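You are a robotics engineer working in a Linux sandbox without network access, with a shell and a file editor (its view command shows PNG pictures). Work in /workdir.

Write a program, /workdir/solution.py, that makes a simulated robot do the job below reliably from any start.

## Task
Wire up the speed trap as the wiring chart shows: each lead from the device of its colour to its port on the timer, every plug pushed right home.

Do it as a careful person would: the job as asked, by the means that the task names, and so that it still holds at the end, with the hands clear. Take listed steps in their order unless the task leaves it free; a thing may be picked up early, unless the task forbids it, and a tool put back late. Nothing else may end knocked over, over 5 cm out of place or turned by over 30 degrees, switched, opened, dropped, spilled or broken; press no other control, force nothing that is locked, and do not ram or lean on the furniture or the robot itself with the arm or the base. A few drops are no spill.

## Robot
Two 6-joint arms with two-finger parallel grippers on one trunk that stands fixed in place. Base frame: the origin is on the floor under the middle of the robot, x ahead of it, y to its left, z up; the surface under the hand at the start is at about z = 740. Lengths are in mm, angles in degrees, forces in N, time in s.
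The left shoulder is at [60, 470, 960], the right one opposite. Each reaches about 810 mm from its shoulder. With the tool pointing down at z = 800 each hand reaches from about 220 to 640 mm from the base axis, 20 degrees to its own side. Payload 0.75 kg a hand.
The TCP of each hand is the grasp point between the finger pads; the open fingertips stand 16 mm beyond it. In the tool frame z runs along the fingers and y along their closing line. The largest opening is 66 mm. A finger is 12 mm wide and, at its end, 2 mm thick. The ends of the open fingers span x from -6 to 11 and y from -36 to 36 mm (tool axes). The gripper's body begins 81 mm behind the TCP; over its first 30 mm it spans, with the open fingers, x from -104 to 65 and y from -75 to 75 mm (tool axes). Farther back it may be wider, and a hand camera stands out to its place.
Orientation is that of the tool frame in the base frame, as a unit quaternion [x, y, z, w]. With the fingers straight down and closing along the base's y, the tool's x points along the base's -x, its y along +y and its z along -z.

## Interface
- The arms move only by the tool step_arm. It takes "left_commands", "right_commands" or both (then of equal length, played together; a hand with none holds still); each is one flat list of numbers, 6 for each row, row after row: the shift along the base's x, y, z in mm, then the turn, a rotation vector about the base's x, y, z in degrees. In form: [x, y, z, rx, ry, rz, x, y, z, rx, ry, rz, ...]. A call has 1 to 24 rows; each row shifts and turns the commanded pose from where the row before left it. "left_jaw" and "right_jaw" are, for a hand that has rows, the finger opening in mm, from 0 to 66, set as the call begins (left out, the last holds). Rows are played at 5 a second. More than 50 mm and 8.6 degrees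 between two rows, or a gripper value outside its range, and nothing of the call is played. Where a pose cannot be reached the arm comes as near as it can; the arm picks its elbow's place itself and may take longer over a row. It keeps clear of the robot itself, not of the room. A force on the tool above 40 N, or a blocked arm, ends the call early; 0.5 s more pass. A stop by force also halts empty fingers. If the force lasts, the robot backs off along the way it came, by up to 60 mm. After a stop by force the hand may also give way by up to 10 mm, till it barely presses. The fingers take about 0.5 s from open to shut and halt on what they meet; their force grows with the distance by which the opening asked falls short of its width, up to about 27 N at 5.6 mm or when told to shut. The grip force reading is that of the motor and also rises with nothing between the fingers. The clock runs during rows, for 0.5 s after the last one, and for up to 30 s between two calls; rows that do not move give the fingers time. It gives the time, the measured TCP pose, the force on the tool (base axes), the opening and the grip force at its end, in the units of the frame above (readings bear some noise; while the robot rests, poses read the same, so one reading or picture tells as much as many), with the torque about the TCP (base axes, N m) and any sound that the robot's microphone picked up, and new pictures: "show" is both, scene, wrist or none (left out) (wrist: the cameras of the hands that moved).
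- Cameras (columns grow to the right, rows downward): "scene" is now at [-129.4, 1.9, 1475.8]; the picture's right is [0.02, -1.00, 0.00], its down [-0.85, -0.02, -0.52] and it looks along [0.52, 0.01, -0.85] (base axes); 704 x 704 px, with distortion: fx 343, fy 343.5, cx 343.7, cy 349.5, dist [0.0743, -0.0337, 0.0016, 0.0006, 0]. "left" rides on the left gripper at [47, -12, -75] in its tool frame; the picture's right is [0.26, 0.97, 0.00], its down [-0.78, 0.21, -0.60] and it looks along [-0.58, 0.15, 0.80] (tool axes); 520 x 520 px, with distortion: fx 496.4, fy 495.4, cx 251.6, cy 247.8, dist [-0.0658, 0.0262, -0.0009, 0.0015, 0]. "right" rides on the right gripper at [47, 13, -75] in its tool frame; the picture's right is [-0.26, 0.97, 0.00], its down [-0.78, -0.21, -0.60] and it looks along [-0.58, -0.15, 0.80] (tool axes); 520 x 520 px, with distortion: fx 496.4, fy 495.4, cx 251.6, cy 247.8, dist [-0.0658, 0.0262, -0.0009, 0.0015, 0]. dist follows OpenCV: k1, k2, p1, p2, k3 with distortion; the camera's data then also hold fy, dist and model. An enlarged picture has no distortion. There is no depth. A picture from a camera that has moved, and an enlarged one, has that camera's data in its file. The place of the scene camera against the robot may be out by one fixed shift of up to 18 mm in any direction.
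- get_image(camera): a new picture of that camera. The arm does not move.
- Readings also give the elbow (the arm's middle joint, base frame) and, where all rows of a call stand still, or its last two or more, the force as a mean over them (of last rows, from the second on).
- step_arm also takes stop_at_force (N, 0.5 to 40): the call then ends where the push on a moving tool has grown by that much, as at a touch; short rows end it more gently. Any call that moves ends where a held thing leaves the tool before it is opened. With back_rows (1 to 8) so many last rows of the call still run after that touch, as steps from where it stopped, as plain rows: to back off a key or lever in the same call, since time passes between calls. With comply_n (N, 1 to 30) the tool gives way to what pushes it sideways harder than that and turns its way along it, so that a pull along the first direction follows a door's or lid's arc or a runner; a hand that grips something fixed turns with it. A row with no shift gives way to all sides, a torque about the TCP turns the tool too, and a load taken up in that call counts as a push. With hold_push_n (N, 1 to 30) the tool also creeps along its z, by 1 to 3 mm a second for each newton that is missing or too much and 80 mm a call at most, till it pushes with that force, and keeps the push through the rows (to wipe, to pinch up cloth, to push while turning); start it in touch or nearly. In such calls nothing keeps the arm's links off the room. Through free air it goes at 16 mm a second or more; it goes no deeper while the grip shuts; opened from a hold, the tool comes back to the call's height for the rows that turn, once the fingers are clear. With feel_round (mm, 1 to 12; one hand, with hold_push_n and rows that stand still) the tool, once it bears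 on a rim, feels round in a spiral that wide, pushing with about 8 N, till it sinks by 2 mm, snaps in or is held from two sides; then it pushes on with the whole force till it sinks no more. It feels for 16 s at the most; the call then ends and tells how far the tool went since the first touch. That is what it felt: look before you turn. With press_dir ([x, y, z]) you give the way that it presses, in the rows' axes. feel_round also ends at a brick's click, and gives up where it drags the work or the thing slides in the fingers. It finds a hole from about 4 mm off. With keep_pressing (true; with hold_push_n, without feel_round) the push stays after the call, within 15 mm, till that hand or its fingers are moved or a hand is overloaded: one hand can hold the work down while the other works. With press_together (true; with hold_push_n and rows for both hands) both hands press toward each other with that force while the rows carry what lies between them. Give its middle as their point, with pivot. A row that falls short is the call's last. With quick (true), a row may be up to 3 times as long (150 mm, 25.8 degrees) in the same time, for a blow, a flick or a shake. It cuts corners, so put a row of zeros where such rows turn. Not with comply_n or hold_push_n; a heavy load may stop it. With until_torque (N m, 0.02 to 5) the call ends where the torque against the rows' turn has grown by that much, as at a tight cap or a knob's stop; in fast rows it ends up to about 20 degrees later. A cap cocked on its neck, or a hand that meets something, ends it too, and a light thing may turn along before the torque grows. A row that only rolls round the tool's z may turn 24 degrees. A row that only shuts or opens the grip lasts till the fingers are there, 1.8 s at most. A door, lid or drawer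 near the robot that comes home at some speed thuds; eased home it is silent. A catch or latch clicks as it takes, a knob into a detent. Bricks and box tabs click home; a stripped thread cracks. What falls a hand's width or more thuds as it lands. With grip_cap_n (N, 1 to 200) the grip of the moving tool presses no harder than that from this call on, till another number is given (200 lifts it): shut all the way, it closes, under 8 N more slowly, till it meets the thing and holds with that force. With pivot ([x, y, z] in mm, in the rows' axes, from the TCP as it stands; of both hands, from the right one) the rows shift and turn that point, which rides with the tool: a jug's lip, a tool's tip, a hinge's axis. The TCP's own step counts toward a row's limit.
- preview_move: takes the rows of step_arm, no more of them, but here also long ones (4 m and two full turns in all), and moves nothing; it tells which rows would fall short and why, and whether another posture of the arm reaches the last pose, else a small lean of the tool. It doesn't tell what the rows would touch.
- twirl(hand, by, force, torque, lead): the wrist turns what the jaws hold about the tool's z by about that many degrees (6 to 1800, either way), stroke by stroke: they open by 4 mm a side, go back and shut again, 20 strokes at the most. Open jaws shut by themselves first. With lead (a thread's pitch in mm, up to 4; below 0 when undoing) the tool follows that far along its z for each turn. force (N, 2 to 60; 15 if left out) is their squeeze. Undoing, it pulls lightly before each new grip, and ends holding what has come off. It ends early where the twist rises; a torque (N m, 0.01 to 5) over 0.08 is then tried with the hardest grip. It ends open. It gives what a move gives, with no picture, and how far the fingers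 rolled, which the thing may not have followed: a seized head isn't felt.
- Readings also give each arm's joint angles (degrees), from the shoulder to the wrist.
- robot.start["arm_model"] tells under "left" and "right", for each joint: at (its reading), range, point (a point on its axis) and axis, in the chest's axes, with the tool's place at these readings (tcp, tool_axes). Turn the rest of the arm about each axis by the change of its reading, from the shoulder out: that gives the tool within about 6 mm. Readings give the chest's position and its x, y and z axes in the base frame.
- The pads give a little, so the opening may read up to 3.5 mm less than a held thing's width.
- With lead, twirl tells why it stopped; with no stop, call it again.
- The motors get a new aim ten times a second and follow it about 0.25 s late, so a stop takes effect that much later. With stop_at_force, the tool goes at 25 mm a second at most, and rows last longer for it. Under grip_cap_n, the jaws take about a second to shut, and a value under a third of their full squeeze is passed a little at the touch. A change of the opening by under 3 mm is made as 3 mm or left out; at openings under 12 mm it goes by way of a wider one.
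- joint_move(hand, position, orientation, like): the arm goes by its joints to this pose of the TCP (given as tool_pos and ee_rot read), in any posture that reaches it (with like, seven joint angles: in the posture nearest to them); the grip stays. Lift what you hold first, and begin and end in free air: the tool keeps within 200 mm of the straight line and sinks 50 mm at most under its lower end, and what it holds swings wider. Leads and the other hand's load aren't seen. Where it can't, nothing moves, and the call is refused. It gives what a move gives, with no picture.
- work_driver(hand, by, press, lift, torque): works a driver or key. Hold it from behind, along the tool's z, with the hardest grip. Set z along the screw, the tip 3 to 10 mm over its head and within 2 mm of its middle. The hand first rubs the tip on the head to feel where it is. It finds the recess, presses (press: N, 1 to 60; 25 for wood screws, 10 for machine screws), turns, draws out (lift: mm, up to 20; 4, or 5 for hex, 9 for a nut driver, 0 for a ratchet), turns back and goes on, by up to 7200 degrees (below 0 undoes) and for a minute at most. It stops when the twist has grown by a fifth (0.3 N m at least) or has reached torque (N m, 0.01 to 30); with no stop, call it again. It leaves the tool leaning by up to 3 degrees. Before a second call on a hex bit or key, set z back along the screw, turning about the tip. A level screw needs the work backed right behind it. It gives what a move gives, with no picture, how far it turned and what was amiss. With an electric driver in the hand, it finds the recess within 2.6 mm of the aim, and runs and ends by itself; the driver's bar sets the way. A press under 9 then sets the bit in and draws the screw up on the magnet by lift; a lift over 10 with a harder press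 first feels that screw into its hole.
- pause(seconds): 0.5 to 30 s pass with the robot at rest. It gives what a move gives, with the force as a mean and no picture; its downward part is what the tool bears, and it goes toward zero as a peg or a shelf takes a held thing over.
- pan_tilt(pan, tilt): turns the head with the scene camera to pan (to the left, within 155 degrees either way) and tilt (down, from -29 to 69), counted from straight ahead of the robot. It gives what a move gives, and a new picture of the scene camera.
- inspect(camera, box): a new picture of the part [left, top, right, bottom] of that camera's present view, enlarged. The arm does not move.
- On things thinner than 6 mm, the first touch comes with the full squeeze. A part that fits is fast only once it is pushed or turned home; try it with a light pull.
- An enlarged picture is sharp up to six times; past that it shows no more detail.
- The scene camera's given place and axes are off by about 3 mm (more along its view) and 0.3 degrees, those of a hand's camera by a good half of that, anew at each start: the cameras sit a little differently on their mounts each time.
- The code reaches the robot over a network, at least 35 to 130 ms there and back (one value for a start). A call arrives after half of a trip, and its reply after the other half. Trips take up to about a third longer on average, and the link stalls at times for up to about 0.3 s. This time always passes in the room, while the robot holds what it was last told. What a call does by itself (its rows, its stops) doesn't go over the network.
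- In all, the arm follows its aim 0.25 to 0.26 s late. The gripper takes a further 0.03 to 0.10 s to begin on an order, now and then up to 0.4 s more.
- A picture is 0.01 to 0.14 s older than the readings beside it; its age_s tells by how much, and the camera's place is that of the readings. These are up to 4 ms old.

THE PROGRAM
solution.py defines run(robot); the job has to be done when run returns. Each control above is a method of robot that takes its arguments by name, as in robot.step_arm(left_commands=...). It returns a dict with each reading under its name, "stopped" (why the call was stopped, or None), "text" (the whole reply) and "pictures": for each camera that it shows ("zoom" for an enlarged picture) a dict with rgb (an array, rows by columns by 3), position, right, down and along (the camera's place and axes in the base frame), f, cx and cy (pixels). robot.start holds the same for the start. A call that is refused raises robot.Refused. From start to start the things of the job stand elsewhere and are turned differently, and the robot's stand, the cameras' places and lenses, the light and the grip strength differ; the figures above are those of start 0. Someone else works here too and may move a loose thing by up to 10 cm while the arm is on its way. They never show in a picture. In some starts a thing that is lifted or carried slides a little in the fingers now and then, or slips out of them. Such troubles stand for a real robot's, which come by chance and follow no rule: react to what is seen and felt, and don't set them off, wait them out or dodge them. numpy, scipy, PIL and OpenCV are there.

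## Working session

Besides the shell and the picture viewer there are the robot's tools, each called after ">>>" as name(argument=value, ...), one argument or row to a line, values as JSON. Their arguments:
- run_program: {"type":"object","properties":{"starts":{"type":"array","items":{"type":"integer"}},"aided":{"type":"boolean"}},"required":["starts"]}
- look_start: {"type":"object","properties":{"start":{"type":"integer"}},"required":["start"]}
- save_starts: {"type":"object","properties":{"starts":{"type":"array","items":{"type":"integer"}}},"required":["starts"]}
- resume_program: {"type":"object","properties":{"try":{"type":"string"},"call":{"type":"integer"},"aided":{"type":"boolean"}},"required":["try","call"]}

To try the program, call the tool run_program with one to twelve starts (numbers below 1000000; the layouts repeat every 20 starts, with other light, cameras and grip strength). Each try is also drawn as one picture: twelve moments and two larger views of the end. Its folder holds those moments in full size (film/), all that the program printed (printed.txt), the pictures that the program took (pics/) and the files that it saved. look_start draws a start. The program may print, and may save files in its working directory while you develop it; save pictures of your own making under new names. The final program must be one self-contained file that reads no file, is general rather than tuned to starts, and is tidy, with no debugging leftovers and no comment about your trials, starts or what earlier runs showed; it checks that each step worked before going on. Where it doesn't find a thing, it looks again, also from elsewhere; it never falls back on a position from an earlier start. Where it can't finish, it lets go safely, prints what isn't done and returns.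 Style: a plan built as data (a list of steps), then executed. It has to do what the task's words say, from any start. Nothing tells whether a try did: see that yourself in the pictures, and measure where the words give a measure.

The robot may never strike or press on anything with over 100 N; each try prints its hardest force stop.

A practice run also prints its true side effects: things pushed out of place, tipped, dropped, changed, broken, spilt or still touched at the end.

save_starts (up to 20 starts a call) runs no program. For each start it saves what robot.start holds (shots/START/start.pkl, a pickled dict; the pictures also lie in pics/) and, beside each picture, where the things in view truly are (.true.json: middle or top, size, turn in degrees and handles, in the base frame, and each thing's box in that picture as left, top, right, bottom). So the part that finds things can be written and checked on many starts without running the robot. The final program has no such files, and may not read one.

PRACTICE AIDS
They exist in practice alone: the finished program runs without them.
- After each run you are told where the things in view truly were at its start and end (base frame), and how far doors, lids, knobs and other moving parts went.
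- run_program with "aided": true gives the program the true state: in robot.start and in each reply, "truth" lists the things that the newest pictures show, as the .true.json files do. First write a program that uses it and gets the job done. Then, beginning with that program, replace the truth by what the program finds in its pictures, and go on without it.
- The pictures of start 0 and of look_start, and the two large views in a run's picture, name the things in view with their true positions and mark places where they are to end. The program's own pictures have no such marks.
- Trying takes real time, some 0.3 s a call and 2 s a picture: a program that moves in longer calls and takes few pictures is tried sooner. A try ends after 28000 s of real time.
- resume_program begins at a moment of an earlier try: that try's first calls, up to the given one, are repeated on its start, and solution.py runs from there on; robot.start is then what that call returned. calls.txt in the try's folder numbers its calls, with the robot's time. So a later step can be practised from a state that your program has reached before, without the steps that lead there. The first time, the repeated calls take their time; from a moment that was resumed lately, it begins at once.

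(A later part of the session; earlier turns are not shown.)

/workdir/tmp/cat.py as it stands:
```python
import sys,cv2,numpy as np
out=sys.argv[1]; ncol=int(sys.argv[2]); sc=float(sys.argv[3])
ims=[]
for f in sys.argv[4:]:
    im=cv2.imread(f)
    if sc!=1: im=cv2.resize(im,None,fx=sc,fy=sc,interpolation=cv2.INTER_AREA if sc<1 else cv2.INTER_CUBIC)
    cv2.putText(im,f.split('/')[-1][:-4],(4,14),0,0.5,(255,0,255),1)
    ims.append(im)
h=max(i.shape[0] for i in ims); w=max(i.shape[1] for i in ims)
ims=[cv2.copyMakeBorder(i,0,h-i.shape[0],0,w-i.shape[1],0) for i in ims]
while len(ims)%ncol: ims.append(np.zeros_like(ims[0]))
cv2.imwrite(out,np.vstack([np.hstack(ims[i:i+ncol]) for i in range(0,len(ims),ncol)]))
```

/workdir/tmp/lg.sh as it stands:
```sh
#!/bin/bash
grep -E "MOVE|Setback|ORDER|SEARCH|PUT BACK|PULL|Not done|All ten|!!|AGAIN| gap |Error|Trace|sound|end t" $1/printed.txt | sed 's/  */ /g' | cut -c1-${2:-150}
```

>>> run_program(
  starts=[1,3,8,10,17,18,9,12],
)

```text
start 1: the program ran to its end; ended at 1083 s after 675 calls; force stops 0; side effects: none; picture: runs/026_start1/film.png
truly, at the start (base frame, mm): white lead middle [344.0, 193.0, 742.0]; white plug middle [460.0, 217.0, 746.0], turned -90.0 degrees; white plug middle [461.0, 171.0, 746.0], turned -90.0 degrees; green lead middle [318.0, -48.0, 743.0]; green plug middle [431.0, 4.0, 746.0], turned -73.0 degrees; green plug middle [432.0, -36.0, 746.0], turned -73.0 degrees; yellow lead middle [354.0, 260.0, 742.0]; yellow plug middle [466.0, 308.0, 746.0], turned -78.0 degrees; yellow plug middle [475.0, 263.0, 746.0], turned -78.0 degrees; blue lead middle [377.0, -97.0, 744.0]; blue plug middle [494.0, -87.0, 746.0], turned -94.0 degrees; blue plug middle [492.0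, -132.0, 746.0], turned -98.0 degrees; red lead middle [361.0, 82.0, 742.0]; red plug middle [483.0, 89.0, 746.0], turned -98.0 degrees; red plug middle [476.0, 43.0, 746.0], turned -98.0 degrees
truly, at the end (base frame, mm): white lead middle [436.0, 279.0, 757.0]; white plug middle [540.0, 385.0, 776.0], turned -89.0 degrees; white plug middle [541.0, 181.0, 776.0], turned -90.0 degrees; green lead middle [419.0, 129.0, 753.0]; green plug middle [543.0, 251.0, 776.0], turned -90.0 degrees; green plug middle [420.0, -64.0, 748.0], turned -180.0 degrees; yellow lead middle [439.0, 211.0, 760.0]; yellow plug middle [543.0, 319.0, 776.0], turned -90.0 degrees; yellow plug middle [543.0, 97.0, 776.0], turned -90.0 degrees; blue lead middle [437.0, -45.0, 761.0]; blue plug middle [540.0, 55.0, 777.0], turned -90.0 degrees; blue plug middle [540.0, -149.0, 776.0], turned -90.0 degrees; red lead middle [427.0, -21.0, 754.0]; red plug middle [543.0, 13.0, 776.0], turned -90.0 degrees; red plug middle [543.0, -57.0, 776.0], turned -90.0 degrees
                                                                                                                                                                                                                                                                                                                                                                                                                                                                                                                                                                                                                                                                                                                                                                                                                                                                                                                                                                                                                                                                                                                                                                                                                                                                                                                                                                                            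                                                                                                                                                                                                                                                                                                                                                                                                                                                                                                                                                                                                                                                                                                                                                                                                                                                                                                                                                                                                                                                                                                                                                                                             end t=1083

start 3: the program ran to its end; ended at 863 s after 592 calls; force stops 0; side effects: none; picture: runs/026_start3/film.png
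truly, at the start (base frame, mm): white lead middle [289.0, 142.0, 742.0]; white plug middle [386.0, 212.0, 746.0], turned -66.0 degrees; white plug middle [405.0, 170.0, 746.0], turned -66.0 degrees; green lead middle [310.0, -79.0, 743.0]; green plug middle [418.0, -18.0, 746.0], turned -73.0 degrees; green plug middle [427.0, -63.0, 746.0], turned -73.0 degrees; yellow lead middle [334.0, 261.0, 742.0]; yellow plug middle [453.0, 286.0, 746.0], turned -89.0 degrees; yellow plug middle [454.0, 240.0, 746.0], turned -89.0 degrees; blue lead middle [344.0, -137.0, 743.0]; blue plug middle [466.0, -124.0, 746.0], turned -90.0 degrees; blue plug middle [456.0, -168.0, 746.0], turned -94.0 degrees; red lead middle [291.0, 46.0, 742.0]; red plug middle [407.0, 80.0, 746.0], turned -84.0 degrees; red plug middle [412.0, 34.0, 746.0], turned -84.0 degrees
truly, at the end (base frame, mm): white lead middle [386.0, 232.0, 758.0]; white plug middle [491.0, 335.0, 776.0], turned -90.0 degrees; white plug middle [490.0, 131.0, 776.0], turned -90.0 degrees; green lead middle [377.0, 142.0, 758.0]; green plug middle [493.0, 201.0, 776.0], turned -90.0 degrees; green plug middle [493.0, 89.0, 776.0], turned -90.0 degrees; yellow lead middle [388.0, 161.0, 762.0]; yellow plug middle [493.0, 269.0, 776.0], turned -90.0 degrees; yellow plug middle [493.0, 47.0, 776.0], turned -90.0 degrees; blue lead middle [386.0, -97.0, 758.0]; blue plug middle [490.0, 5.0, 776.0], turned -89.0 degrees; blue plug middle [491.0, -199.0, 776.0], turned -90.0 degrees; red lead middle [375.0, -76.0, 759.0]; red plug middle [493.0, -37.0, 776.0], turned -90.0 degrees; red plug middle [493.0, -107.0, 776.0], turned -90.0 degrees; red t-shirt middle [683.0, -398.0, 772.0], its own corners (two of the hem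, then the upper outer ends) [[604.0, -403.0, 741.0], [676.0, -394.0, 741.0], [733.0, -497.0, 741.0], [628.0, -322.0, 741.0]], the middle of its top edge [767.0, -420.0, 745.0], 20% lying open
                                                                                                                                                                                                                                                                                                                                                                                                                                                                                                                                                                                                                                                                                                                                                                                                                                                                                                                                                                                                                                                                                                                                                                                                                                                                                                                                                                                                                                                                                                                                                                                                                                                                                                                                                                                                                                                                                                                                                                                                                                                                                                                                                                                                                                                                                               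                                                                                                                                                                                                                                                                                           end t=863

start 8: the program ran to its end; ended at 910 s after 581 calls; force stops 0; side effects: none; picture: runs/026_start8/film.png
truly, at the start (base frame, mm): white lead middle [271.0, 156.0, 743.0]; white plug middle [387.0, 194.0, 746.0], turned -83.0 degrees; white plug middle [386.0, 151.0, 747.0], turned -75.0 degrees; green lead middle [271.0, -80.0, 742.0]; green plug middle [374.0, -14.0, 746.0], turned -68.0 degrees; green plug middle [391.0, -57.0, 746.0], turned -68.0 degrees; yellow lead middle [306.0, 285.0, 742.0]; yellow plug middle [426.0, 302.0, 746.0], turned -93.0 degrees; yellow plug middle [424.0, 256.0, 746.0], turned -93.0 degrees; blue lead middle [322.0, -222.0, 742.0]; blue plug middle [412.0, -144.0, 746.0], turned -60.0 degrees; blue plug middle [435.0, -184.0, 746.0], turned -60.0 degrees; red lead middle [337.0, 116.0, 743.0]; red plug middle [458.0, 97.0, 746.0], turned -109.0 degrees; red plug middle [442.0, 56.0, 746.0], turned -109.0 degrees
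truly, at the end (base frame, mm): white lead middle [390.0, 214.0, 760.0]; white plug middle [491.0, 335.0, 776.0], turned -89.0 degrees; white plug middle [491.0, 131.0, 776.0], turned -90.0 degrees; green lead middle [377.0, 149.0, 761.0]; green plug middle [493.0, 201.0, 776.0], turned -90.0 degrees; green plug middle [493.0, 89.0, 776.0], turned -90.0 degrees; yellow lead middle [392.0, 170.0, 760.0]; yellow plug middle [493.0, 269.0, 776.0], turned -90.0 degrees; yellow plug middle [493.0, 47.0, 776.0], turned -91.0 degrees; blue lead middle [385.0, -98.0, 763.0]; blue plug middle [489.0, 5.0, 777.0], turned -89.0 degrees; blue plug middle [490.0, -199.0, 776.0], turned -90.0 degrees; red lead middle [375.0, -69.0, 758.0]; red plug middle [493.0, -37.0, 776.0], turned -90.0 degrees; red plug middle [493.0, -107.0, 776.0], turned -90.0 degrees; red t-shirt middle [683.0, -399.0, 772.0], its own corners (two of the hem, then the upper outer ends) [[604.0, -404.0, 741.0], [676.0, -394.0, 741.0], [732.0, -497.0, 741.0], [628.0, -322.0, 741.0]], the middle of its top edge [766.0, -421.0, 745.0], 20% lying open
                                                                                                                                                                                                                                                                                                                                                                                                                                                                                                                                                                                                                                                                                                                                                                                                                                                                                                                                                                                                                                                                                                                                                                                                                                                                                                                      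                                                                                                                                                                                                                                                                                                                                                                                                                                                                                                                                                                                                                                                                                                                                                                                                                                                                                                                                                                                                                                                                                                                                                                                                                                                                    end t=910

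start 10: the program ran to its end; ended at 990 s after 631 calls; force stops 1, the hardest at 40 N; side effects: none; picture: runs/026_start10/film.png
truly, at the start (base frame, mm): white lead middle [289.0, 177.0, 742.0]; white plug middle [405.0, 206.0, 746.0], turned -87.0 degrees; white plug middle [407.0, 160.0, 746.0], turned -87.0 degrees; green lead middle [331.0, -56.0, 743.0]; green plug middle [446.0, -67.0, 746.0], turned -110.0 degrees; green plug middle [444.0, -113.0, 746.0], turned -108.0 degrees; yellow lead middle [337.0, 311.0, 742.0]; yellow plug middle [458.0, 309.0, 746.0], turned -102.0 degrees; yellow plug middle [449.0, 264.0, 746.0], turned -102.0 degrees; blue lead middle [265.0, -174.0, 742.0]; blue plug middle [372.0, -121.0, 746.0], turned -75.0 degrees; blue plug middle [384.0, -166.0, 746.0], turned -75.0 degrees; red lead middle [304.0, 4.0, 743.0]; red plug middle [428.0, 36.0, 746.0], turned -85.0 degrees; red plug middle [416.0, -3.0, 746.0], turned -79.0 degrees
truly, at the end (base frame, mm): white lead middle [386.0, 232.0, 759.0]; white plug middle [491.0, 335.0, 776.0], turned -89.0 degrees; white plug middle [491.0, 131.0, 776.0], turned -90.0 degrees; green lead middle [377.0, 143.0, 758.0]; green plug middle [493.0, 201.0, 776.0], turned -90.0 degrees; green plug middle [493.0, 89.0, 776.0], turned -90.0 degrees; yellow lead middle [388.0, 161.0, 763.0]; yellow plug middle [493.0, 269.0, 776.0], turned -90.0 degrees; yellow plug middle [493.0, 47.0, 776.0], turned -90.0 degrees; blue lead middle [385.0, -98.0, 760.0]; blue plug middle [490.0, 5.0, 776.0], turned -90.0 degrees; blue plug middle [491.0, -199.0, 776.0], turned -90.0 degrees; red lead middle [376.0, -66.0, 758.0]; red plug middle [493.0, -37.0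, 776.0], turned -90.0 degrees; red plug middle [493.0, -107.0, 776.0], turned -90.0 degrees; red t-shirt middle [683.0, -398.0, 772.0], its own corners (two of the hem, then the upper outer ends) [[604.0, -403.0, 741.0], [676.0, -394.0, 741.0], [733.0, -497.0, 741.0], [628.0, -322.0, 741.0]], the middle of its top edge [767.0, -420.0, 745.0], 20% lying open
                                                                                                                                                                                                                                                                                                                                                                                                                                                                                                                                                                                                                                                                                                                                                                                                                                                                                                                                                                                                                                                                                                                                                                                                                                                                                                                                                                                                                                                                                                                                                                                                                                                                                                                                                                                                                                                                                                                                                                                                                                                                                                                       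                                                                                                                                                                                                                                                                                                                                                                                                                                                                   end t=990

start 17: the program ran to its end; ended at 4506 s after 2665 calls; force stops 0; side effects: none; picture: runs/026_start17/film.png
truly, at the start (base frame, mm): white lead middle [299.0, 205.0, 744.0]; white plug middle [415.0, 240.0, 746.0], turned -73.0 degrees; white plug middle [414.0, 204.0, 746.0], turned -84.0 degrees; green lead middle [329.0, 70.0, 744.0]; green plug middle [442.0, 26.0, 746.0], turned -121.0 degrees; green plug middle [417.0, -13.0, 746.0], turned -124.0 degrees; yellow lead middle [344.0, 255.0, 742.0]; yellow plug middle [435.0, 336.0, 746.0], turned -59.0 degrees; yellow plug middle [458.0, 296.0, 746.0], turned -58.0 degrees; blue lead middle [287.0, -178.0, 742.0]; blue plug middle [379.0, -103.0, 746.0], turned -62.0 degrees; blue plug middle [401.0, -143.0, 746.0], turned -62.0 degrees; red lead middle [327.0, 110.0, 743.0]; red plug middle [443.0, 151.0, 746.0], turned -82.0 degrees; red plug middle [447.0, 102.0, 746.0], turned -81.0 degrees
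truly, at the end (base frame, mm): white lead middle [386.0, 276.0, 757.0]; white plug middle [491.0, 385.0, 776.0], turned -89.0 degrees; white plug middle [491.0, 181.0, 776.0], turned -90.0 degrees; green lead middle [377.0, 196.0, 759.0]; green plug middle [493.0, 251.0, 776.0], turned -90.0 degrees; green plug middle [493.0, 139.0, 776.0], turned -90.0 degrees; yellow lead middle [394.0, 188.0, 759.0]; yellow plug middle [493.0, 319.0, 776.0], turned -89.0 degrees; yellow plug middle [492.0, 97.0, 776.0], turned -89.0 degrees; blue lead middle [351.0, -153.0, 750.0]; blue plug middle [414.0, -67.0, 746.0], turned -75.0 degrees; blue plug middle [490.0, -149.0, 776.0], turned -90.0 degrees; red lead middle [376.0, -30.0, 757.0]; red plug middle [493.0, 13.0, 776.0], turned -90.0 degrees; red plug middle [493.0, -57.0, 776.0], turned -90.0 degrees; red t-shirt middle [683.0, -348.0, 772.0], its own corners (two of the hem, then the upper outer ends) [[604.0, -353.0, 741.0], [676.0, -344.0, 741.0], [733.0, -447.0, 741.0], [628.0, -272.0, 741.0]], the middle of its top edge [767.0, -370.0, 745.0], 20% lying open
                                                                                                                                                                                                                                                                                                                                                                                                                                                                                                                                                                                                                                                                                                                                                                                                                                                                                                                                                                                                                                                                                                                                                                                                                                                                                                                    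                                                                                                                                                                                                                                                                                                                                                                                                                                                                                                                                                                                                                                                                                                                                                                                                                                                                                                                                                                                                                                                                                                                                                                                                                                                                     end t=4506

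start 18: the program ran to its end; ended at 1694 s after 1030 calls; force stops 0; side effects: none; picture: runs/026_start18/film.png
truly, at the start (base frame, mm): white lead middle [334.0, 124.0, 743.0]; white plug middle [418.0, 209.0, 746.0], turned -56.0 degrees; white plug middle [444.0, 170.0, 746.0], turned -56.0 degrees; green lead middle [353.0, 34.0, 744.0]; green plug middle [472.0, 13.0, 746.0], turned -112.0 degrees; green plug middle [457.0, -29.0, 746.0], turned -112.0 degrees; yellow lead middle [360.0, 368.0, 742.0]; yellow plug middle [478.0, 394.0, 746.0], turned -89.0 degrees; yellow plug middle [479.0, 348.0, 746.0], turned -89.0 degrees; blue lead middle [389.0, -115.0, 742.0]; blue plug middle [507.0, -102.0, 746.0], turned -95.0 degrees; blue plug middle [503.0, -148.0, 746.0], turned -95.0 degrees; red lead middle [377.0, 64.0, 744.0]; red plug middle [485.0, 113.0, 746.0], turned -82.0 degrees; red plug middle [500.0, 71.0, 746.0], turned -76.0 degrees
truly, at the end (base frame, mm): white lead middle [448.0, 292.0, 757.0]; white plug middle [541.0, 385.0, 776.0], turned -90.0 degrees; white plug middle [541.0, 181.0, 776.0], turned -90.0 degrees; green lead middle [431.0, 213.0, 759.0]; green plug middle [543.0, 251.0, 776.0], turned -90.0 degrees; green plug middle [543.0, 139.0, 776.0], turned -90.0 degrees; yellow lead middle [439.0, 215.0, 758.0]; yellow plug middle [543.0, 319.0, 776.0], turned -90.0 degrees; yellow plug middle [543.0, 97.0, 776.0], turned -90.0 degrees; blue lead middle [436.0, -48.0, 762.0]; blue plug middle [540.0, 55.0, 777.0], turned -90.0 degrees; blue plug middle [540.0, -149.0, 776.0], turned -90.0 degrees; red lead middle [425.0, -23.0, 758.0]; red plug middle [543.0, 13.0, 776.0], turned -90.0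 degrees; red plug middle [543.0, -57.0, 776.0], turned -90.0 degrees
                                                                                                                                                                                                                                                                                                                                                                                                                                                                                                                                                                                                                                                                                                                                                                                                                                                                                                                                                                                                                                                                                                                                                                                                                                                                                                                                                                                                                                                                                                                                                                                                                                                                                                                                                                                                                                                                                                                                                                                                                                                                                                                                                                                                                                                                                                                                                                                                                          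                                                                                                                                                               end t=1693

start 9: the program ran to its end; ended at 24 s after 20 calls; force stops 0; side effects: none; picture: runs/026_start9/film.png
truly, at the start (base frame, mm): white lead middle [281.0, 215.0, 742.0]; white plug middle [394.0, 256.0, 746.0], turned -82.0 degrees; white plug middle [400.0, 210.0, 746.0], turned -82.0 degrees; green lead middle [272.0, -10.0, 742.0]; green plug middle [387.0, 30.0, 746.0], turned -82.0 degrees; green plug middle [393.0, -15.0, 746.0], turned -82.0 degrees; yellow lead middle [299.0, 331.0, 742.0]; yellow plug middle [420.0, 337.0, 746.0], turned -98.0 degrees; yellow plug middle [413.0, 292.0, 746.0], turned -98.0 degrees; blue lead middle [287.0, -150.0, 742.0]; blue plug middle [402.0, -119.0, 746.0], turned -86.0 degrees; blue plug middle [405.0, -165.0, 746.0], turned -86.0 degrees; red lead middle [334.0, 111.0, 742.0]; red plug middle [452.0, 140.0, 746.0], turned -87.0 degrees; red plug middle [455.0, 94.0, 746.0], turned -87.0 degrees
truly, at the end (base frame, mm): white lead middle [281.0, 215.0, 742.0]; white plug middle [394.0, 256.0, 746.0], turned -82.0 degrees; white plug middle [400.0, 210.0, 746.0], turned -82.0 degrees; green lead middle [272.0, -10.0, 742.0]; green plug middle [387.0, 30.0, 746.0], turned -82.0 degrees; green plug middle [393.0, -15.0, 746.0], turned -82.0 degrees; yellow lead middle [299.0, 331.0, 742.0]; yellow plug middle [420.0, 337.0, 746.0], turned -98.0 degrees; yellow plug middle [413.0, 292.0, 746.0], turned -98.0 degrees; blue lead middle [287.0, -150.0, 742.0]; blue plug middle [402.0, -119.0, 746.0], turned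 -86.0 degrees; blue plug middle [405.0, -165.0, 746.0], turned -86.0 degrees; red lead middle [334.0, 111.0, 742.0]; red plug middle [452.0, 140.0, 746.0], turned -87.0 degrees; red plug middle [455.0, 94.0, 746.0], turned -87.0 degrees; red t-shirt middle [683.0, -349.0, 772.0], its own corners (two of the hem, then the upper outer ends) [[604.0, -354.0, 741.0], [676.0, -344.0, 741.0], [732.0, -447.0, 741.0], [628.0, -272.0, 741.0]], the middle of its top edge [766.0, -371.0, 745.0], 20% lying open
                                                                                                                                                                                                                                                                                                                                                                                                                                                                                                                                                                                                                                                                                                                                                                                                                                                                                                                                                                                                                                                                                                                                                                                                                                                                                                                                                                                                                                                                                                                                                                                                                                                                                                                                                                                                                                                                                                                                                                      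                                                                                                                                                                                                                                                                                                                                                                                                                                                                                                                                                                                                                     end t=24

start 12: the program ran to its end; ended at 24 s after 20 calls; force stops 0; side effects: none; picture: runs/026_start12/film.png
truly, at the start (base frame, mm): white lead middle [325.0, 206.0, 742.0]; white plug middle [444.0, 218.0, 746.0], turned -96.0 degrees; white plug middle [439.0, 172.0, 746.0], turned -96.0 degrees; green lead middle [319.0, -75.0, 742.0]; green plug middle [431.0, -29.0, 746.0], turned -79.0 degrees; green plug middle [440.0, -74.0, 746.0], turned -79.0 degrees; yellow lead middle [324.0, 364.0, 742.0]; yellow plug middle [442.0, 334.0, 746.0], turned -116.0 degrees; yellow plug middle [422.0, 292.0, 746.0], turned -116.0 degrees; blue lead middle [338.0, -184.0, 742.0]; blue plug middle [442.0, -125.0, 746.0], turned -72.0 degrees; blue plug middle [456.0, -169.0, 746.0], turned -72.0 degrees; red lead middle [298.0, 15.0, 742.0]; red plug middle [411.0, 59.0, 746.0], turned -80.0 degrees; red plug middle [419.0, 13.0, 746.0], turned -80.0 degrees
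truly, at the end (base frame, mm): white lead middle [325.0, 206.0, 742.0]; white plug middle [444.0, 218.0, 746.0], turned -96.0 degrees; white plug middle [439.0, 172.0, 746.0], turned -96.0 degrees; green lead middle [319.0, -75.0, 742.0]; green plug middle [431.0, -29.0, 746.0], turned -79.0 degrees; green plug middle [440.0, -74.0, 746.0], turned -79.0 degrees; yellow lead middle [324.0, 364.0, 742.0]; yellow plug middle [442.0, 334.0, 746.0], turned -116.0 degrees; yellow plug middle [422.0, 292.0, 746.0], turned -116.0 degrees; blue lead middle [338.0, -184.0, 742.0]; blue plug middle [442.0, -125.0, 746.0], turned -72.0 degrees; blue plug middle [456.0, -169.0, 746.0], turned -72.0 degrees; red lead middle [298.0, 15.0, 742.0]; red plug middle [411.0, 59.0, 746.0], turned -80.0 degrees; red plug middle [419.0, 13.0, 746.0], turned -80.0 degrees; red t-shirt middle [683.0, -399.0, 772.0], its own corners (two of the hem, then the upper outer ends) [[604.0, -404.0, 741.0], [676.0, -394.0, 741.0], [732.0, -497.0, 741.0], [628.0, -322.0, 741.0]], the middle of its top edge [766.0, -421.0, 745.0], 20% lying open
                                                                                                                                                                                                                                                                                                                                                                                                                                                                                                                                                                                                                                                                                                                                                                                                                                                                                                                                                                                                                                                                                                                                                                                                                                                                                                                  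                                                                                                                                                                                                                                                                                                                                                                                                                                                                                                                                                                                                                                                                                                                                                                                                                                                                                                                                                                                                                                                                                                                                                                                                                                                                         end t=24
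```

```bash
cd /workdir; for s in 9 12; do echo == $s; sed 's/  */ /g' runs/026_start$s/printed.txt | cut -c1-200 | head -30; done; echo == 1; tmp/lg.sh runs/026_start1 170
```

```text
== 9
 9.6 learn 0 [0. 0. 0. 0. 0. 0. 0. 0. 0.]
 11.5 learn 0 [0. 0. 0. 0. 0. 0. 0. 0. 0.]
 14.2 learn 0 [0. 0. 0. 0. 0. 0. 0. 0. 0.]
Setback in 'calibrate the left arm': the left hand's camera does not find the devices
 14.2 WITHDRAW
 17.9 learn 0 [0. 0. 0. 0. 0. 0. 0. 0. 0.]
 19.9 learn 0 [0. 0. 0. 0. 0. 0. 0. 0. 0.]
 22.5 learn 0 [0. 0. 0. 0. 0. 0. 0. 0. 0.]
Setback in 'calibrate the left arm': the left hand's camera does not find the devices
 22.5 WITHDRAW
Not done: no lead is plugged in.
 end t=24
== 12
 8.9 learn 0 [0. 0. 0. 0. 0. 0. 0. 0. 0.]
 10.9 learn 0 [0. 0. 0. 0. 0. 0. 0. 0. 0.]
 13.5 learn 0 [0. 0. 0. 0. 0. 0. 0. 0. 0.]
Setback in 'calibrate the left arm': the left hand's camera does not find the devices
 13.5 WITHDRAW
 17.6 learn 0 [0. 0. 0. 0. 0. 0. 0. 0. 0.]
 19.5 learn 0 [0. 0. 0. 0. 0. 0. 0. 0. 0.]
 22.1 learn 0 [0. 0. 0. 0. 0. 0. 0. 0. 0.]
Setback in 'calibrate the left arm': the left hand's camera does not find the devices
 22.1 WITHDRAW
Not done: no lead is plugged in.
 end t=24
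== 1
 17.3 MOVE unhook green timer START right tilt 18 roll 0.0 (-112 -129 17) grip 18/-0 (6.5, 6.5) cost 0.0 burden 0.0 to (-106 -202 -8)
 46.6 ORDER ['timer DC IN', 'POWER', 'DISPLAY', 'START', 'FINISH', 'timer FINISH', 'timer OUT', 'timer START', 'RESET', 'timer RESET'] {('blue', 'green')}
 46.6 MOVE plug white timer DC IN left tilt 18 roll 0 (-82 74 1) grip 18/-0 (6.5, 6.5) cost 0.0 burden 0.0 
 103.9 MOVE plug white POWER left tilt 12 roll 0 (-64 133 -1) grip 18/0 (6.5, 6.5) cost 0.0 burden 0.0 
 171.7 MOVE plug blue DISPLAY right tilt 18 roll 0 (-49 -231 -8) grip 18/-0 (6.5, 6.5) cost 0.0 burden 0.0 
 249.0 MOVE plug green START left tilt 18 roll 0 (-113 -89 17) grip 18/0 (6.5, 6.5) cost 0.0 burden 0.0 
 310.4 MOVE relay red FINISH left tilt 18 roll 0.0 (-68 -55 -7) grip 18/-0 (6.5, 6.5) cost 0.0 burden 0.0 to (-82 -69 15)
 340.3 MOVE shift blue timer OUT right tilt 18 roll 0.0 (-27 -173 -13) grip 18/0 (6.5, 6.5) cost 0.0 burden 0.0 to (-64 -195 -15)
 368.6 MOVE plug red FINISH right tilt 25 roll 0 (-80 -80 -4) grip 20/0 (6.5, 6.5) cost 1.0 burden 0.0 
 449.1 MOVE shift green timer START left tilt 25 roll 0.0 (-122 -173 -90) grip 18/0 (6.5, 6.5) cost 0.0 burden 10.1 to (-196 -189 -45)
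Setback in 'plug the red lead into timer FINISH': the green plug points another way than it seemed
 465.0 MOVE shift green timer START right tilt 18 roll 0.0 (-123 -148 97) grip 16/0 (6.5, 6.5) cost 1.0 burden 27.4 drag (-196 -177 60)
Setback in 'plug the red lead into timer FINISH': the green plug points another way than it seemed
 480.5 MOVE plug red timer FINISH left tilt 25 roll -20 (-54 -1 16) grip 18/0 (6.5, 6.5) cost 0.0 burden 0.0 
 560.6 MOVE relay blue timer OUT right tilt 18 roll 0.0 (-46 -182 9) grip 21/0 (6.5, 6.5) cost 1.3 burden 2.8 to (-178 -225 -60)
 594.6 MOVE relay blue timer OUT right tilt 18 roll 0.0 (-126 -198 -13) grip 18/-0 (6.5, 6.5) cost 1.0 burden 0.0 to (-142 -207 -45)
 624.7 MOVE shift green timer START left tilt 25 roll 0.0 (-133 -173 -91) grip 18/-0 (6.5, 6.5) cost 0.0 burden 12.3 to (-106 -27 0)
Setback in 'plug the blue lead into timer OUT': the green plug points another way than it seemed
 639.6 MOVE shift green timer START right tilt 12 roll 0.0 (-134 -149 96) grip 16/0 (6.5, 6.5) cost 1.0 burden 26.8 drag (-64 -183 0)
Setback in 'plug the blue lead into timer OUT': the green plug points another way than it seemed
 654.9 MOVE plug blue timer OUT left tilt 32 roll 0 (-122 -200 -22) grip 23/-0 (3.8, 6.5) cost 6.8 burden 0.0 
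 738.9 MOVE shift yellow timer RESET left tilt 18 roll 0.0 (-69 168 13) grip 18/-0 (6.5, 6.5) cost 0.0 burden 0.0 to (-70 183 15)
 762.6 MOVE plug green timer START left tilt 25 roll 0 (-135 -173 -92) grip 18/-0 (6.5, 6.5) cost 0.1 burden 2.9 
Setback in 'plug the green lead into timer START': the green plug points another way than it seemed
 775.5 MOVE relay green timer START right tilt 18 roll 0.0 (-136 -138 94) grip 18/0 (6.5, 6.5) cost 0.0 burden 27.4 drag (-64 -183 0)
Setback in 'plug the green lead into timer START': the green plug points another way than it seemed
 790.2 MOVE plug green timer START left tilt 25 roll 0 (-134 -171 -86) grip 16/-0 (6.5, 6.5) cost 1.2 burden 4.9 
Setback in 'plug the green lead into timer START': the green plug points another way than it seemed
 803.0 MOVE relay green timer START right tilt 12 roll 0.0 (-135 -149 95) grip 16/0 (6.5, 6.5) cost 1.0 burden 27.8 drag (-64 -183 0)
Setback in 'plug the green lead into timer START': the green plug points another way than it seemed
 817.0 MOVE plug yellow RESET left tilt 18 roll 0 (-79 213 12) grip 18/0 (6.5, 6.5) cost 0.0 burden 0.0 
 869.8 MOVE plug yellow timer RESET left tilt 18 roll 0 (-46 177 18) grip 18/-0 (6.5, 6.5) cost 1.0 burden 5.8 
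 925.9 ORDER ['timer START'] set()
 925.9 MOVE plug green timer START left tilt 25 roll 0 (-135 -173 -92) grip 18/-0 (6.5, 6.5) cost 0.0 burden 1.7 
Setback in 'plug the green lead into timer START': the green plug points another way than it seemed
 938.8 MOVE relay green timer START right tilt 18 roll 0.0 (-135 -149 95) grip 18/-0 (6.5, 6.5) cost 1.9 burden 27.9 drag (-64 -183 0)
Setback in 'plug the green lead into timer START': the green plug points another way than it seemed
 953.2 MOVE plug green timer START left tilt 25 roll 0 (-134 -171 -87) grip 16/0 (6.5, 6.5) cost 1.5 burden 4.2 
Setback in 'plug the green lead into timer START': the green plug points another way than it seemed
 965.8 MOVE relay green timer START right tilt 25 roll 0.0 (-135 -149 94) grip 16/0 (6.5, 6.5) cost 1.0 burden 27.5 drag (-70 -189 -15)
Setback in 'plug the green lead into timer START': the green plug points another way than it seemed
 979.3 ORDER ['timer START'] set()
 979.3 MOVE plug green timer START left tilt 25 roll 0 (-134 -171 -87) grip 16/0 (6.5, 6.5) cost 1.4 burden 4.2 
Setback in 'plug the green lead into timer START': the green plug points another way than it seemed
 990.9 MOVE relay green timer START right tilt 18 roll 0.0 (-135 -146 94) grip 18/-0 (6.5, 6.5) cost 0.0 burden 27.1 drag (-64 -183 0)
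Setback in 'plug the green lead into timer START': the green plug points another way than it seemed
1004.0 MOVE plug green timer START left tilt 25 roll 0 (-134 -171 -87) grip 16/0 (6.5, 6.5) cost 1.1 burden 4.1 
Setback in 'plug the green lead into timer START': the green plug points another way than it seemed
1015.8 MOVE relay green timer START right tilt 12 roll 0.0 (-135 -145 94) grip 18/0 (6.5, 6.5) cost 0.0 burden 25.1 drag (-70 -189 -15)
Setback in 'plug the green lead into timer START': the green plug points another way than it seemed
1029.4 ORDER ['timer START'] set()
1029.4 MOVE plug green timer START left tilt 25 roll 0 (-134 -170 -86) grip 16/0 (6.5, 6.5) cost 2.0 burden 4.4 
Setback in 'plug the green lead into timer START': the green plug points another way than it seemed
1041.8 MOVE relay green timer START right tilt 18 roll 0.0 (-134 -148 92) grip 18/-0 (6.5, 6.5) cost 0.6 burden 27.0 drag (-70 -189 15)
Setback in 'plug the green lead into timer START': the green plug points another way than it seemed
1056.3 MOVE plug green timer START left tilt 25 roll 0 (-134 -169 -87) grip 13/-0 (6.5, 6.5) cost 3.1 burden 3.8 
Setback in 'plug the green lead into timer START': the green plug points another way than it seemed
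1068.7 MOVE relay green timer START right tilt 18 roll 0.0 (-135 -149 95) grip 18/-0 (6.5, 6.5) cost 1.1 burden 27.8 drag (-70 -189 15)
Setback in 'plug the green lead into timer START': the green plug points another way than it seemed
Not done: green lead in timer START.
 end t=1083
```

```bash
cd /workdir && cat src/c_panel.py src/b_view.py
```

```text
# ---------------------------------------------------------------- the ports

def hole_distance(kind, u, v):
    """How far points lie outside the rim of a port's hole."""
    half_width, half_height = HOLE[kind]
    if kind == "flat":
        return np.maximum(np.abs(u) - half_width, np.abs(v) - half_height)
    return np.hypot(u, v) - half_width


def port_scores(image, kind, scale, quiet):
    """How well each place of a flattened picture shows a dark hole of this kind in a plain face."""
    grey = np.log(blurred(image.mean(-1), 0.22 * scale) + 20)
    down, across = np.gradient(grey * scale)
    strength = np.hypot(across, down) + 0.12
    reach = math.ceil((HOLE[kind][0] + 5) * scale)
    v, u = np.mgrid[-reach:reach + 1, -reach:reach + 1] / scale
    outside = hole_distance(kind, u, v)
    outward_v, outward_u = np.gradient(outside * scale)
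    rim = np.exp(-0.5 * (outside / 0.2) ** 2)
    plain = ((outside > 1.8) & (outside < 4.5)) | (outside < -1.1)
    score = cv2.filter2D(across / strength, -1, rim * outward_u / rim.sum())
    score += cv2.filter2D(down / strength, -1, rim * outward_v / rim.sum())
    return score - quiet * cv2.filter2D(1 - 0.12 / strength, -1, plain / plain.sum())


def face_patch(view, frame, half_width, half_height, scale):
    """The part of the devices' front plane round the frame's origin, flattened."""
    nu, nv = round(half_width * scale), round(half_height * scale)
    across, down = -frame.R[:, 1] / scale, -frame.R[:, 2] / scale
    points = grid(frame.p - nu * across - nv * down, across, down, 2 * nu + 1, 2 * nv + 1)
    return (*view.colours(points), points)


def locate_port(view, frame, kind, reach, quiet=0.4):
    """Where the view shows a port within reach of the frame's origin, and how well."""
    scale, rim = 8, HOLE[kind][0] + 5
    image, shown, points = face_patch(view, frame, reach + rim, reach + rim, scale)
    cut = round(rim * scale)
    inner = slice(cut, -cut)
    score = np.where(shown, port_scores(image, kind, scale, quiet), -1)[inner, inner]
    (column, row), quality = peak(score)
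    return points[cut, cut] - (column * frame.R[:, 1] + row * frame.R[:, 2]) / scale, quality


@dataclass(eq=False)
class Port:
    name: str
    colour: str
    frame: Pose
    label: np.ndarray = field(default=None, repr=False)

    @property
    def kind(self):
        return KIND[self.colour]


LABEL_RISE, LABEL_HALF, LABEL_SCALE = 21.0, (18.0, 10.0), 3


class Panel:
    """The fronts of the devices. Its x runs into the ports, its y to the left along the row."""

    def __init__(self, ports):
        self.ports = {port.name: port for port in ports}
        middle = self.ports[CHART[len(CHART) // 2][2]].frame
        self.frame = middle.shifted(-PORT_HEIGHT * UP)
        self.table = self.frame.p[2]
        self.inward, self.left = middle.R[:, 0], middle.R[:, 1]
        self.yaw = heading(self.inward)
        self.span = [f(self.across(port.frame) for port in ports) for f in (min, max)]

    def across(self, pose):
        return self.frame.local(pose.p)[1]

    def ends(self, colour):
        """The two ports of a lead, the left one first."""
        return sorted((port for port in self.ports.values() if port.colour == colour), key=lambda port: -self.across(port.frame))

    def partner(self, port):
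        return next(other for other in self.ends(port.colour) if other is not port)


def rough_row(view):
    """The two ends of the row of devices, from the coloured boxes in a wide picture."""
    points = grid(np.array([760.0, 700.0, TABLE_Z + 50]), np.array([0, -2.0, 0]), np.array([-2.0, 0, 0]), 700, 230)
    image, shown = view.colours(points)
    boxes = []
    for colour in ("yellow", "blue"):
        mask = (colour_mask(image, colour) & shown).astype(np.uint8)
        for operation, size in ((cv2.MORPH_CLOSE, 7), (cv2.MORPH_OPEN, 15), (cv2.MORPH_CLOSE, 31)):
            mask = cv2.morphologyEx(mask, operation, np.ones((size, size)))
        labels, count = ndimage.label(mask)
        if count == 0:
            raise Setback(f"the {colour} device is not in sight")
        spots = points[labels == 1 + np.argmax(np.bincount(labels.ravel())[1:])]
        boxes.append([np.percentile(spots[:, 0], 5) + 25, spots[:, 1].mean(), TABLE_Z + PORT_HEIGHT])
    left, right = sorted(np.array(boxes), key=lambda point: -point[1])
    along = unit(left - right)
    return left + 110 * along, right - 70 * along


def port_candidates(view, frame):
    """Dark holes on the plane through the frame: (quality, kind, pixel, colour round it)."""
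    scale = 4
    image, shown, points = face_patch(view, frame, 200, 70, scale)
    shown = ndimage.binary_erosion(shown, iterations=5 * scale)
    scores = np.array([port_scores(image, kind, scale, 1.0) for kind in HOLE])
    found = []
    for quality, column, row in peaks(np.where(shown, scores.max(0), 0), 0.15, 12 * scale)[:12]:
        kind = list(HOLE)[np.argmax(scores[:, row, column])]
        spot, _ = locate_port(view, Pose(points[row, column], frame.R), kind, 1.0)
        below, _, _ = face_patch(view, Pose(spot - 9 * UP, frame.R), 8, 3, 1)
        found.append((quality, kind, view.pixels(spot), np.median(below, axis=(0, 1))))
    return found


def face_colour(rgb):
    return next((colour for colour in HUES if colour_mask([[rgb]], colour).all()), "plain")


def find_panel(views, left, right):
    """The ten ports from enlarged pictures of the row between two rough ends."""
    axes = turn([0, 0, heading(left - right) - 90])
    height = TABLE_Z + PORT_HEIGHT
    found = []
    for view in views:
        middle = view.at_height(view.size / 2, height)
        origin = right + axes[:, 1] * ((middle - right) @ axes[:, 1])
        for quality, kind, pixel, rgb in port_candidates(view, Pose(origin, axes)):
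            found.append(dict(quality=quality, kind=kind, spot=view.at_height(pixel, height), rgb=rgb,
                              face=face_colour(rgb)))
    holes = []
    for hole in sorted(found, key=lambda hole: -hole["quality"]):
        if all(np.linalg.norm(hole["spot"] - other["spot"]) > 8 for other in holes):
            holes.append(hole)

    def in_line(a, b):
        normal = np.cross(unit(a["spot"] - b["spot"]), UP)
        return [hole for hole in holes if abs((hole["spot"] - a["spot"]) @ normal) < 2]

    lines = [in_line(a, b) for i, a in enumerate(holes) for b in holes[:i]]
    row = max(lines, key=lambda line: sum(hole["quality"] for hole in line), default=[])
    row.sort(key=lambda hole: -hole["spot"] @ axes[:, 1])
    plain = [hole for hole in row if hole["face"] == "plain"]
    timer = None
    for first in range(len(plain) - len(CHART) + 1):
        run = plain[first:first + len(CHART)]
        gaps = np.linalg.norm(np.diff([hole["spot"] for hole in run], axis=0), axis=1)
        if [hole["kind"] for hole in run] == [kind for *_, kind in CHART] and np.all(np.abs(gaps - TIMER_PITCH) < 3):
            timer = run
    if timer is None:
        raise Setback("the timer's ports are not in sight")

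    chosen = []
    for (colour, device, timer_port, kind), hole in zip(CHART, timer):
        own = [other for other in row if other["kind"] == kind and not any(other is taken for taken in timer)
               and other["face"] == (colour if colour in HUES else "plain")]
        if not own:
            raise Setback(f"the port of {device} is not in sight")
        chosen += [(timer_port, colour, hole), (device, colour, max(own, key=lambda other: other["quality"]))]

    eye = views[0].pose.p
    gain = TIMER_PITCH * (len(timer) - 1) / np.linalg.norm(timer[0]["spot"] - timer[-1]["spot"])
    spots = eye + gain * (np.array([hole["spot"] for *_, hole in chosen]) - eye)
    middle = spots.mean(0)
    along = np.linalg.svd(spots - middle)[2][0]
    along *= np.sign(along @ axes[:, 1])
    axes = turn([0, 0, heading(along) - 90])
    ports = []
    for (name, colour, _), spot in zip(chosen, spots):
        frame = Pose(middle + along * ((spot - middle) @ along), axes)
        points = face_patch(views[0], frame.shifted(LABEL_RISE * UP), *LABEL_HALF, LABEL_SCALE)[2]
        ports.append(Port(name, colour, frame, most_central(views, frame.p).colours(points)[0].mean(-1)))
    return Panel(ports)


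# ---------------------------------------------------------------- pictures

class View:
    """A picture with its lens and the pose of its camera."""

    def __init__(self, picture):
        self.rgb = picture["rgb"].astype(np.float32)
        axes = np.array([picture["right"], picture["down"], picture["along"]], float).T
        self.pose = Pose(np.array(picture["position"], float), squared_up(axes))
        self.focal = np.array([picture["f"], picture.get("fy", picture["f"])], float)
        self.centre = np.array([picture["cx"], picture["cy"]], float)
        self.dist = np.array(picture.get("dist", np.zeros(5)), float)
        self.size = np.array(self.rgb.shape[1::-1])

    def pixels(self, points, pose=None):
        local = (pose or self.pose).local(points)
        depth = np.maximum(local[..., 2], 1.0)
        x, y = np.clip(local[..., 0] / depth, -1.5, 1.5), np.clip(local[..., 1] / depth, -1.5, 1.5)
        k1, k2, p1, p2, k3 = self.dist
        r2 = x * x + y * y
        gain = 1 + r2 * (k1 + r2 * (k2 + r2 * k3))
        bent = np.stack([x * gain + 2 * p1 * x * y + p2 * (r2 + 2 * x * x),
                         y * gain + 2 * p2 * x * y + p1 * (r2 + 2 * y * y)], -1)
        return bent * self.focal + self.centre

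    def rays(self, pixels):
        lens = np.array([[self.focal[0], 0, self.centre[0]], [0, self.focal[1], self.centre[1]], [0, 0, 1]])
        flat = cv2.undistortPoints(np.asarray(pixels, float).reshape(-1, 1, 2), lens, self.dist).reshape(-1, 2)
        return (np.c_[flat, np.ones(len(flat))] @ self.pose.R.T).reshape(np.shape(pixels)[:-1] + (3,))

    def at_height(self, pixels, z):
        rays = self.rays(pixels)
        return self.pose.p + rays * ((z - self.pose.p[2]) / rays[..., 2:])

    def shows(self, pixels, margin=2):
        return np.all((pixels >= margin) & (pixels <= self.size - 1 - margin), axis=-1)

    def pixels_per_mm(self, point):
        return self.focal[0] / max(self.pose.local(point)[2], 1.0)

    def colours(self, points):
        """The colours seen at a grid of points, and where the grid lies in the picture."""
        pixels = self.pixels(points)
        return sampled(self.rgb, pixels), self.shows(pixels)


def most_central(views, point):
    return min(views, key=lambda view: np.abs(view.pixels(point) / view.size - 0.5).max())


def sampled(image, pixels):
    pixels = pixels.astype(np.float32)
    return cv2.remap(image, pixels[..., 0], pixels[..., 1], cv2.INTER_LINEAR, borderMode=cv2.BORDER_REPLICATE)


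def blurred(image, sigma):
    return cv2.GaussianBlur(image, (0, 0), sigma)


def grid(origin, across, down, width, height):
    return origin + np.arange(width)[None, :, None] * across + np.arange(height)[:, None, None] * down


def colour_mask(rgb, colour):
    hue, saturation, value = cv2.split(cv2.cvtColor(np.asarray(rgb, np.float32) / 255, cv2.COLOR_RGB2HSV))
    if colour == "white":
        return (saturation < 0.33) & (value > 0.38)
    least = 0.52 if colour == "blue" else 0.38
    return (np.abs(wrapped(hue - HUES[colour])) < 26) & (saturation > least) & (value > 0.12)


def peak(score):
    """The place (column, row) of the highest score, to a fraction of a pixel, and that score."""
    row, column = np.unravel_index(np.argmax(score), score.shape)
    padded = np.pad(score, 1, mode="reflect")[row:row + 3, column:column + 3]

    def fraction(a, b, c):
        return 0.5 * (c - a) / max(2 * b - a - c, 1e-9)

    return np.array([column + fraction(*padded[1]), row + fraction(*padded[:, 1])]), float(score[row, column])


def peaks(score, least, spacing):
    """The local tops as (score, column, row), the highest first."""
    labels, count = ndimage.label((score == ndimage.maximum_filter(score, spacing)) & (score > least))
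    tops = ndimage.maximum_position(score, labels, np.arange(1, count + 1))
    return sorted(((float(score[row, column]), column, row) for row, column in tops), reverse=True)
```

```bash
cd /workdir && cat src/d_locate.py; ls runs/026_start9/pics runs/026_start12/pics; python3 tmp/cat.py tmp/a.png 4 0.6 $(ls runs/026_start9/pics/*left.png | head -4) $(ls runs/026_start12/pics/*left.png | head -4)
```

```text
# ---------------------------------------------------------------- where a hand camera truly is

def fine_detail(grey, scale):
    grey = blurred(grey, 0.3 * scale)
    return grey - blurred(grey, 3.0 * scale)


def locate_label(view, port, reach):
    """Where the view shows the lettering above a port, and how well it matches."""
    scale = LABEL_SCALE
    frame = port.frame.shifted(LABEL_RISE * UP)
    image, shown, points = face_patch(view, frame, LABEL_HALF[0] + reach, LABEL_HALF[1] + reach, scale)
    pattern = fine_detail(port.label, scale)
    score = cv2.matchTemplate(fine_detail(image.mean(-1), scale), pattern, cv2.TM_CCOEFF_NORMED)
    dv, du = pattern.shape[0] // 2, pattern.shape[1] // 2
    whole = ndimage.minimum_filter(shown, pattern.shape)[dv:-dv, du:-du]
    (column, row), quality = peak(np.where(whole, score, -1))
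    return points[dv, du] - (column * frame.R[:, 1] + row * frame.R[:, 2]) / scale, quality


@dataclass
class Sighting:
    """A known point of the devices, the pixel at which a view shows it, and that pixel's error."""
    point: np.ndarray
    pixel: np.ndarray
    spread: float


def landmarks(view, panel, covariance):
    """Labels and ports, each looked for as far round its place as the camera's pose is in doubt."""
    sightings = []
    for port in panel.ports.values():
        sight = port.frame.p - view.pose.p
        facing, scale = unit(sight) @ panel.inward, view.pixels_per_mm(port.frame.p)
        if facing < 0.17 or view.pose.local(port.frame.p)[2] < 40:
            continue
        sway = np.cross(unit(sight), np.r_[np.eye(3), np.radians(np.cross(np.eye(3), sight))])
        reach = min(2.0 + 2.5 * math.sqrt(np.trace(sway.T @ covariance @ sway)) / facing, 48.0)
        if not view.shows(view.pixels(port.frame.p), -(reach + 20) * scale):
            continue
        spread = 0.25 + 0.12 * scale
        spot, quality = locate_label(view, port, reach)
        if quality > 0.62:
            sightings.append(Sighting(port.frame.p + LABEL_RISE * UP, view.pixels(spot), spread))
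        if reach < 10:
            spot, quality = locate_port(view, port.frame, port.kind, reach)
            if quality > 0.3:
                sightings.append(Sighting(port.frame.p, view.pixels(spot), spread))
    return sightings


def fit_camera(view, sightings, guess, covariance):
    """The change of the guessed pose that explains the sightings, its covariance, and how many it explains."""
    root = np.linalg.cholesky(covariance)

    def misses(x, group):
        camera = guess.nudged(root @ x)
        return np.ravel([(view.pixels(s.point, camera) - s.pixel) / s.spread for s in group])

    def solve(group):
        return least_squares(lambda x: np.r_[misses(x, group), x], np.zeros(6), method="lm")

    group = list(sightings)
    while True:
        result = solve(group)
        if not group or np.abs(result.fun).max() < 3.5:
            return root @ result.x, root @ np.linalg.solve(result.jac.T @ result.jac, root.T), len(group)
        group = min((group[:i] + group[i + 1:] for i in range(len(group))), key=lambda rest: solve(rest).cost)


def locate_camera(view, panel, covariance):
    """Moves the view to where the devices show its camera to be. Returns as fit_camera does."""
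    guess, known = view.pose, covariance
    for _ in range(3):
        change, known, count = fit_camera(view, landmarks(view, panel, known), guess, covariance)
        view.pose = guess.nudged(change)
    return change, known, count


runs/026_start12/pics:
000_left.json
000_left.png
000_right.json
000_right.png
000_scene.json
000_scene.png
003_scene.json
003_scene.png
004_zoom.json
004_zoom.png
005_zoom.json
005_zoom.png
006_zoom.json
006_zoom.png
008_left.json
008_left.png
011_left.json
011_left.png
013_left.json
013_left.png
017_left.json
017_left.png
019_left.json
019_left.png
021_left.json
021_left.png

runs/026_start9/pics:
000_left.json
000_left.png
000_right.json
000_right.png
000_scene.json
000_scene.png
004_scene.json
004_scene.png
005_zoom.json
005_zoom.png
006_zoom.json
006_zoom.png
007_zoom.json
007_zoom.png
009_left.json
009_left.png
012_left.json
012_left.png
014_left.json
014_left.png
018_left.json
018_left.png
020_left.json
020_left.png
022_left.json
022_left.png
```

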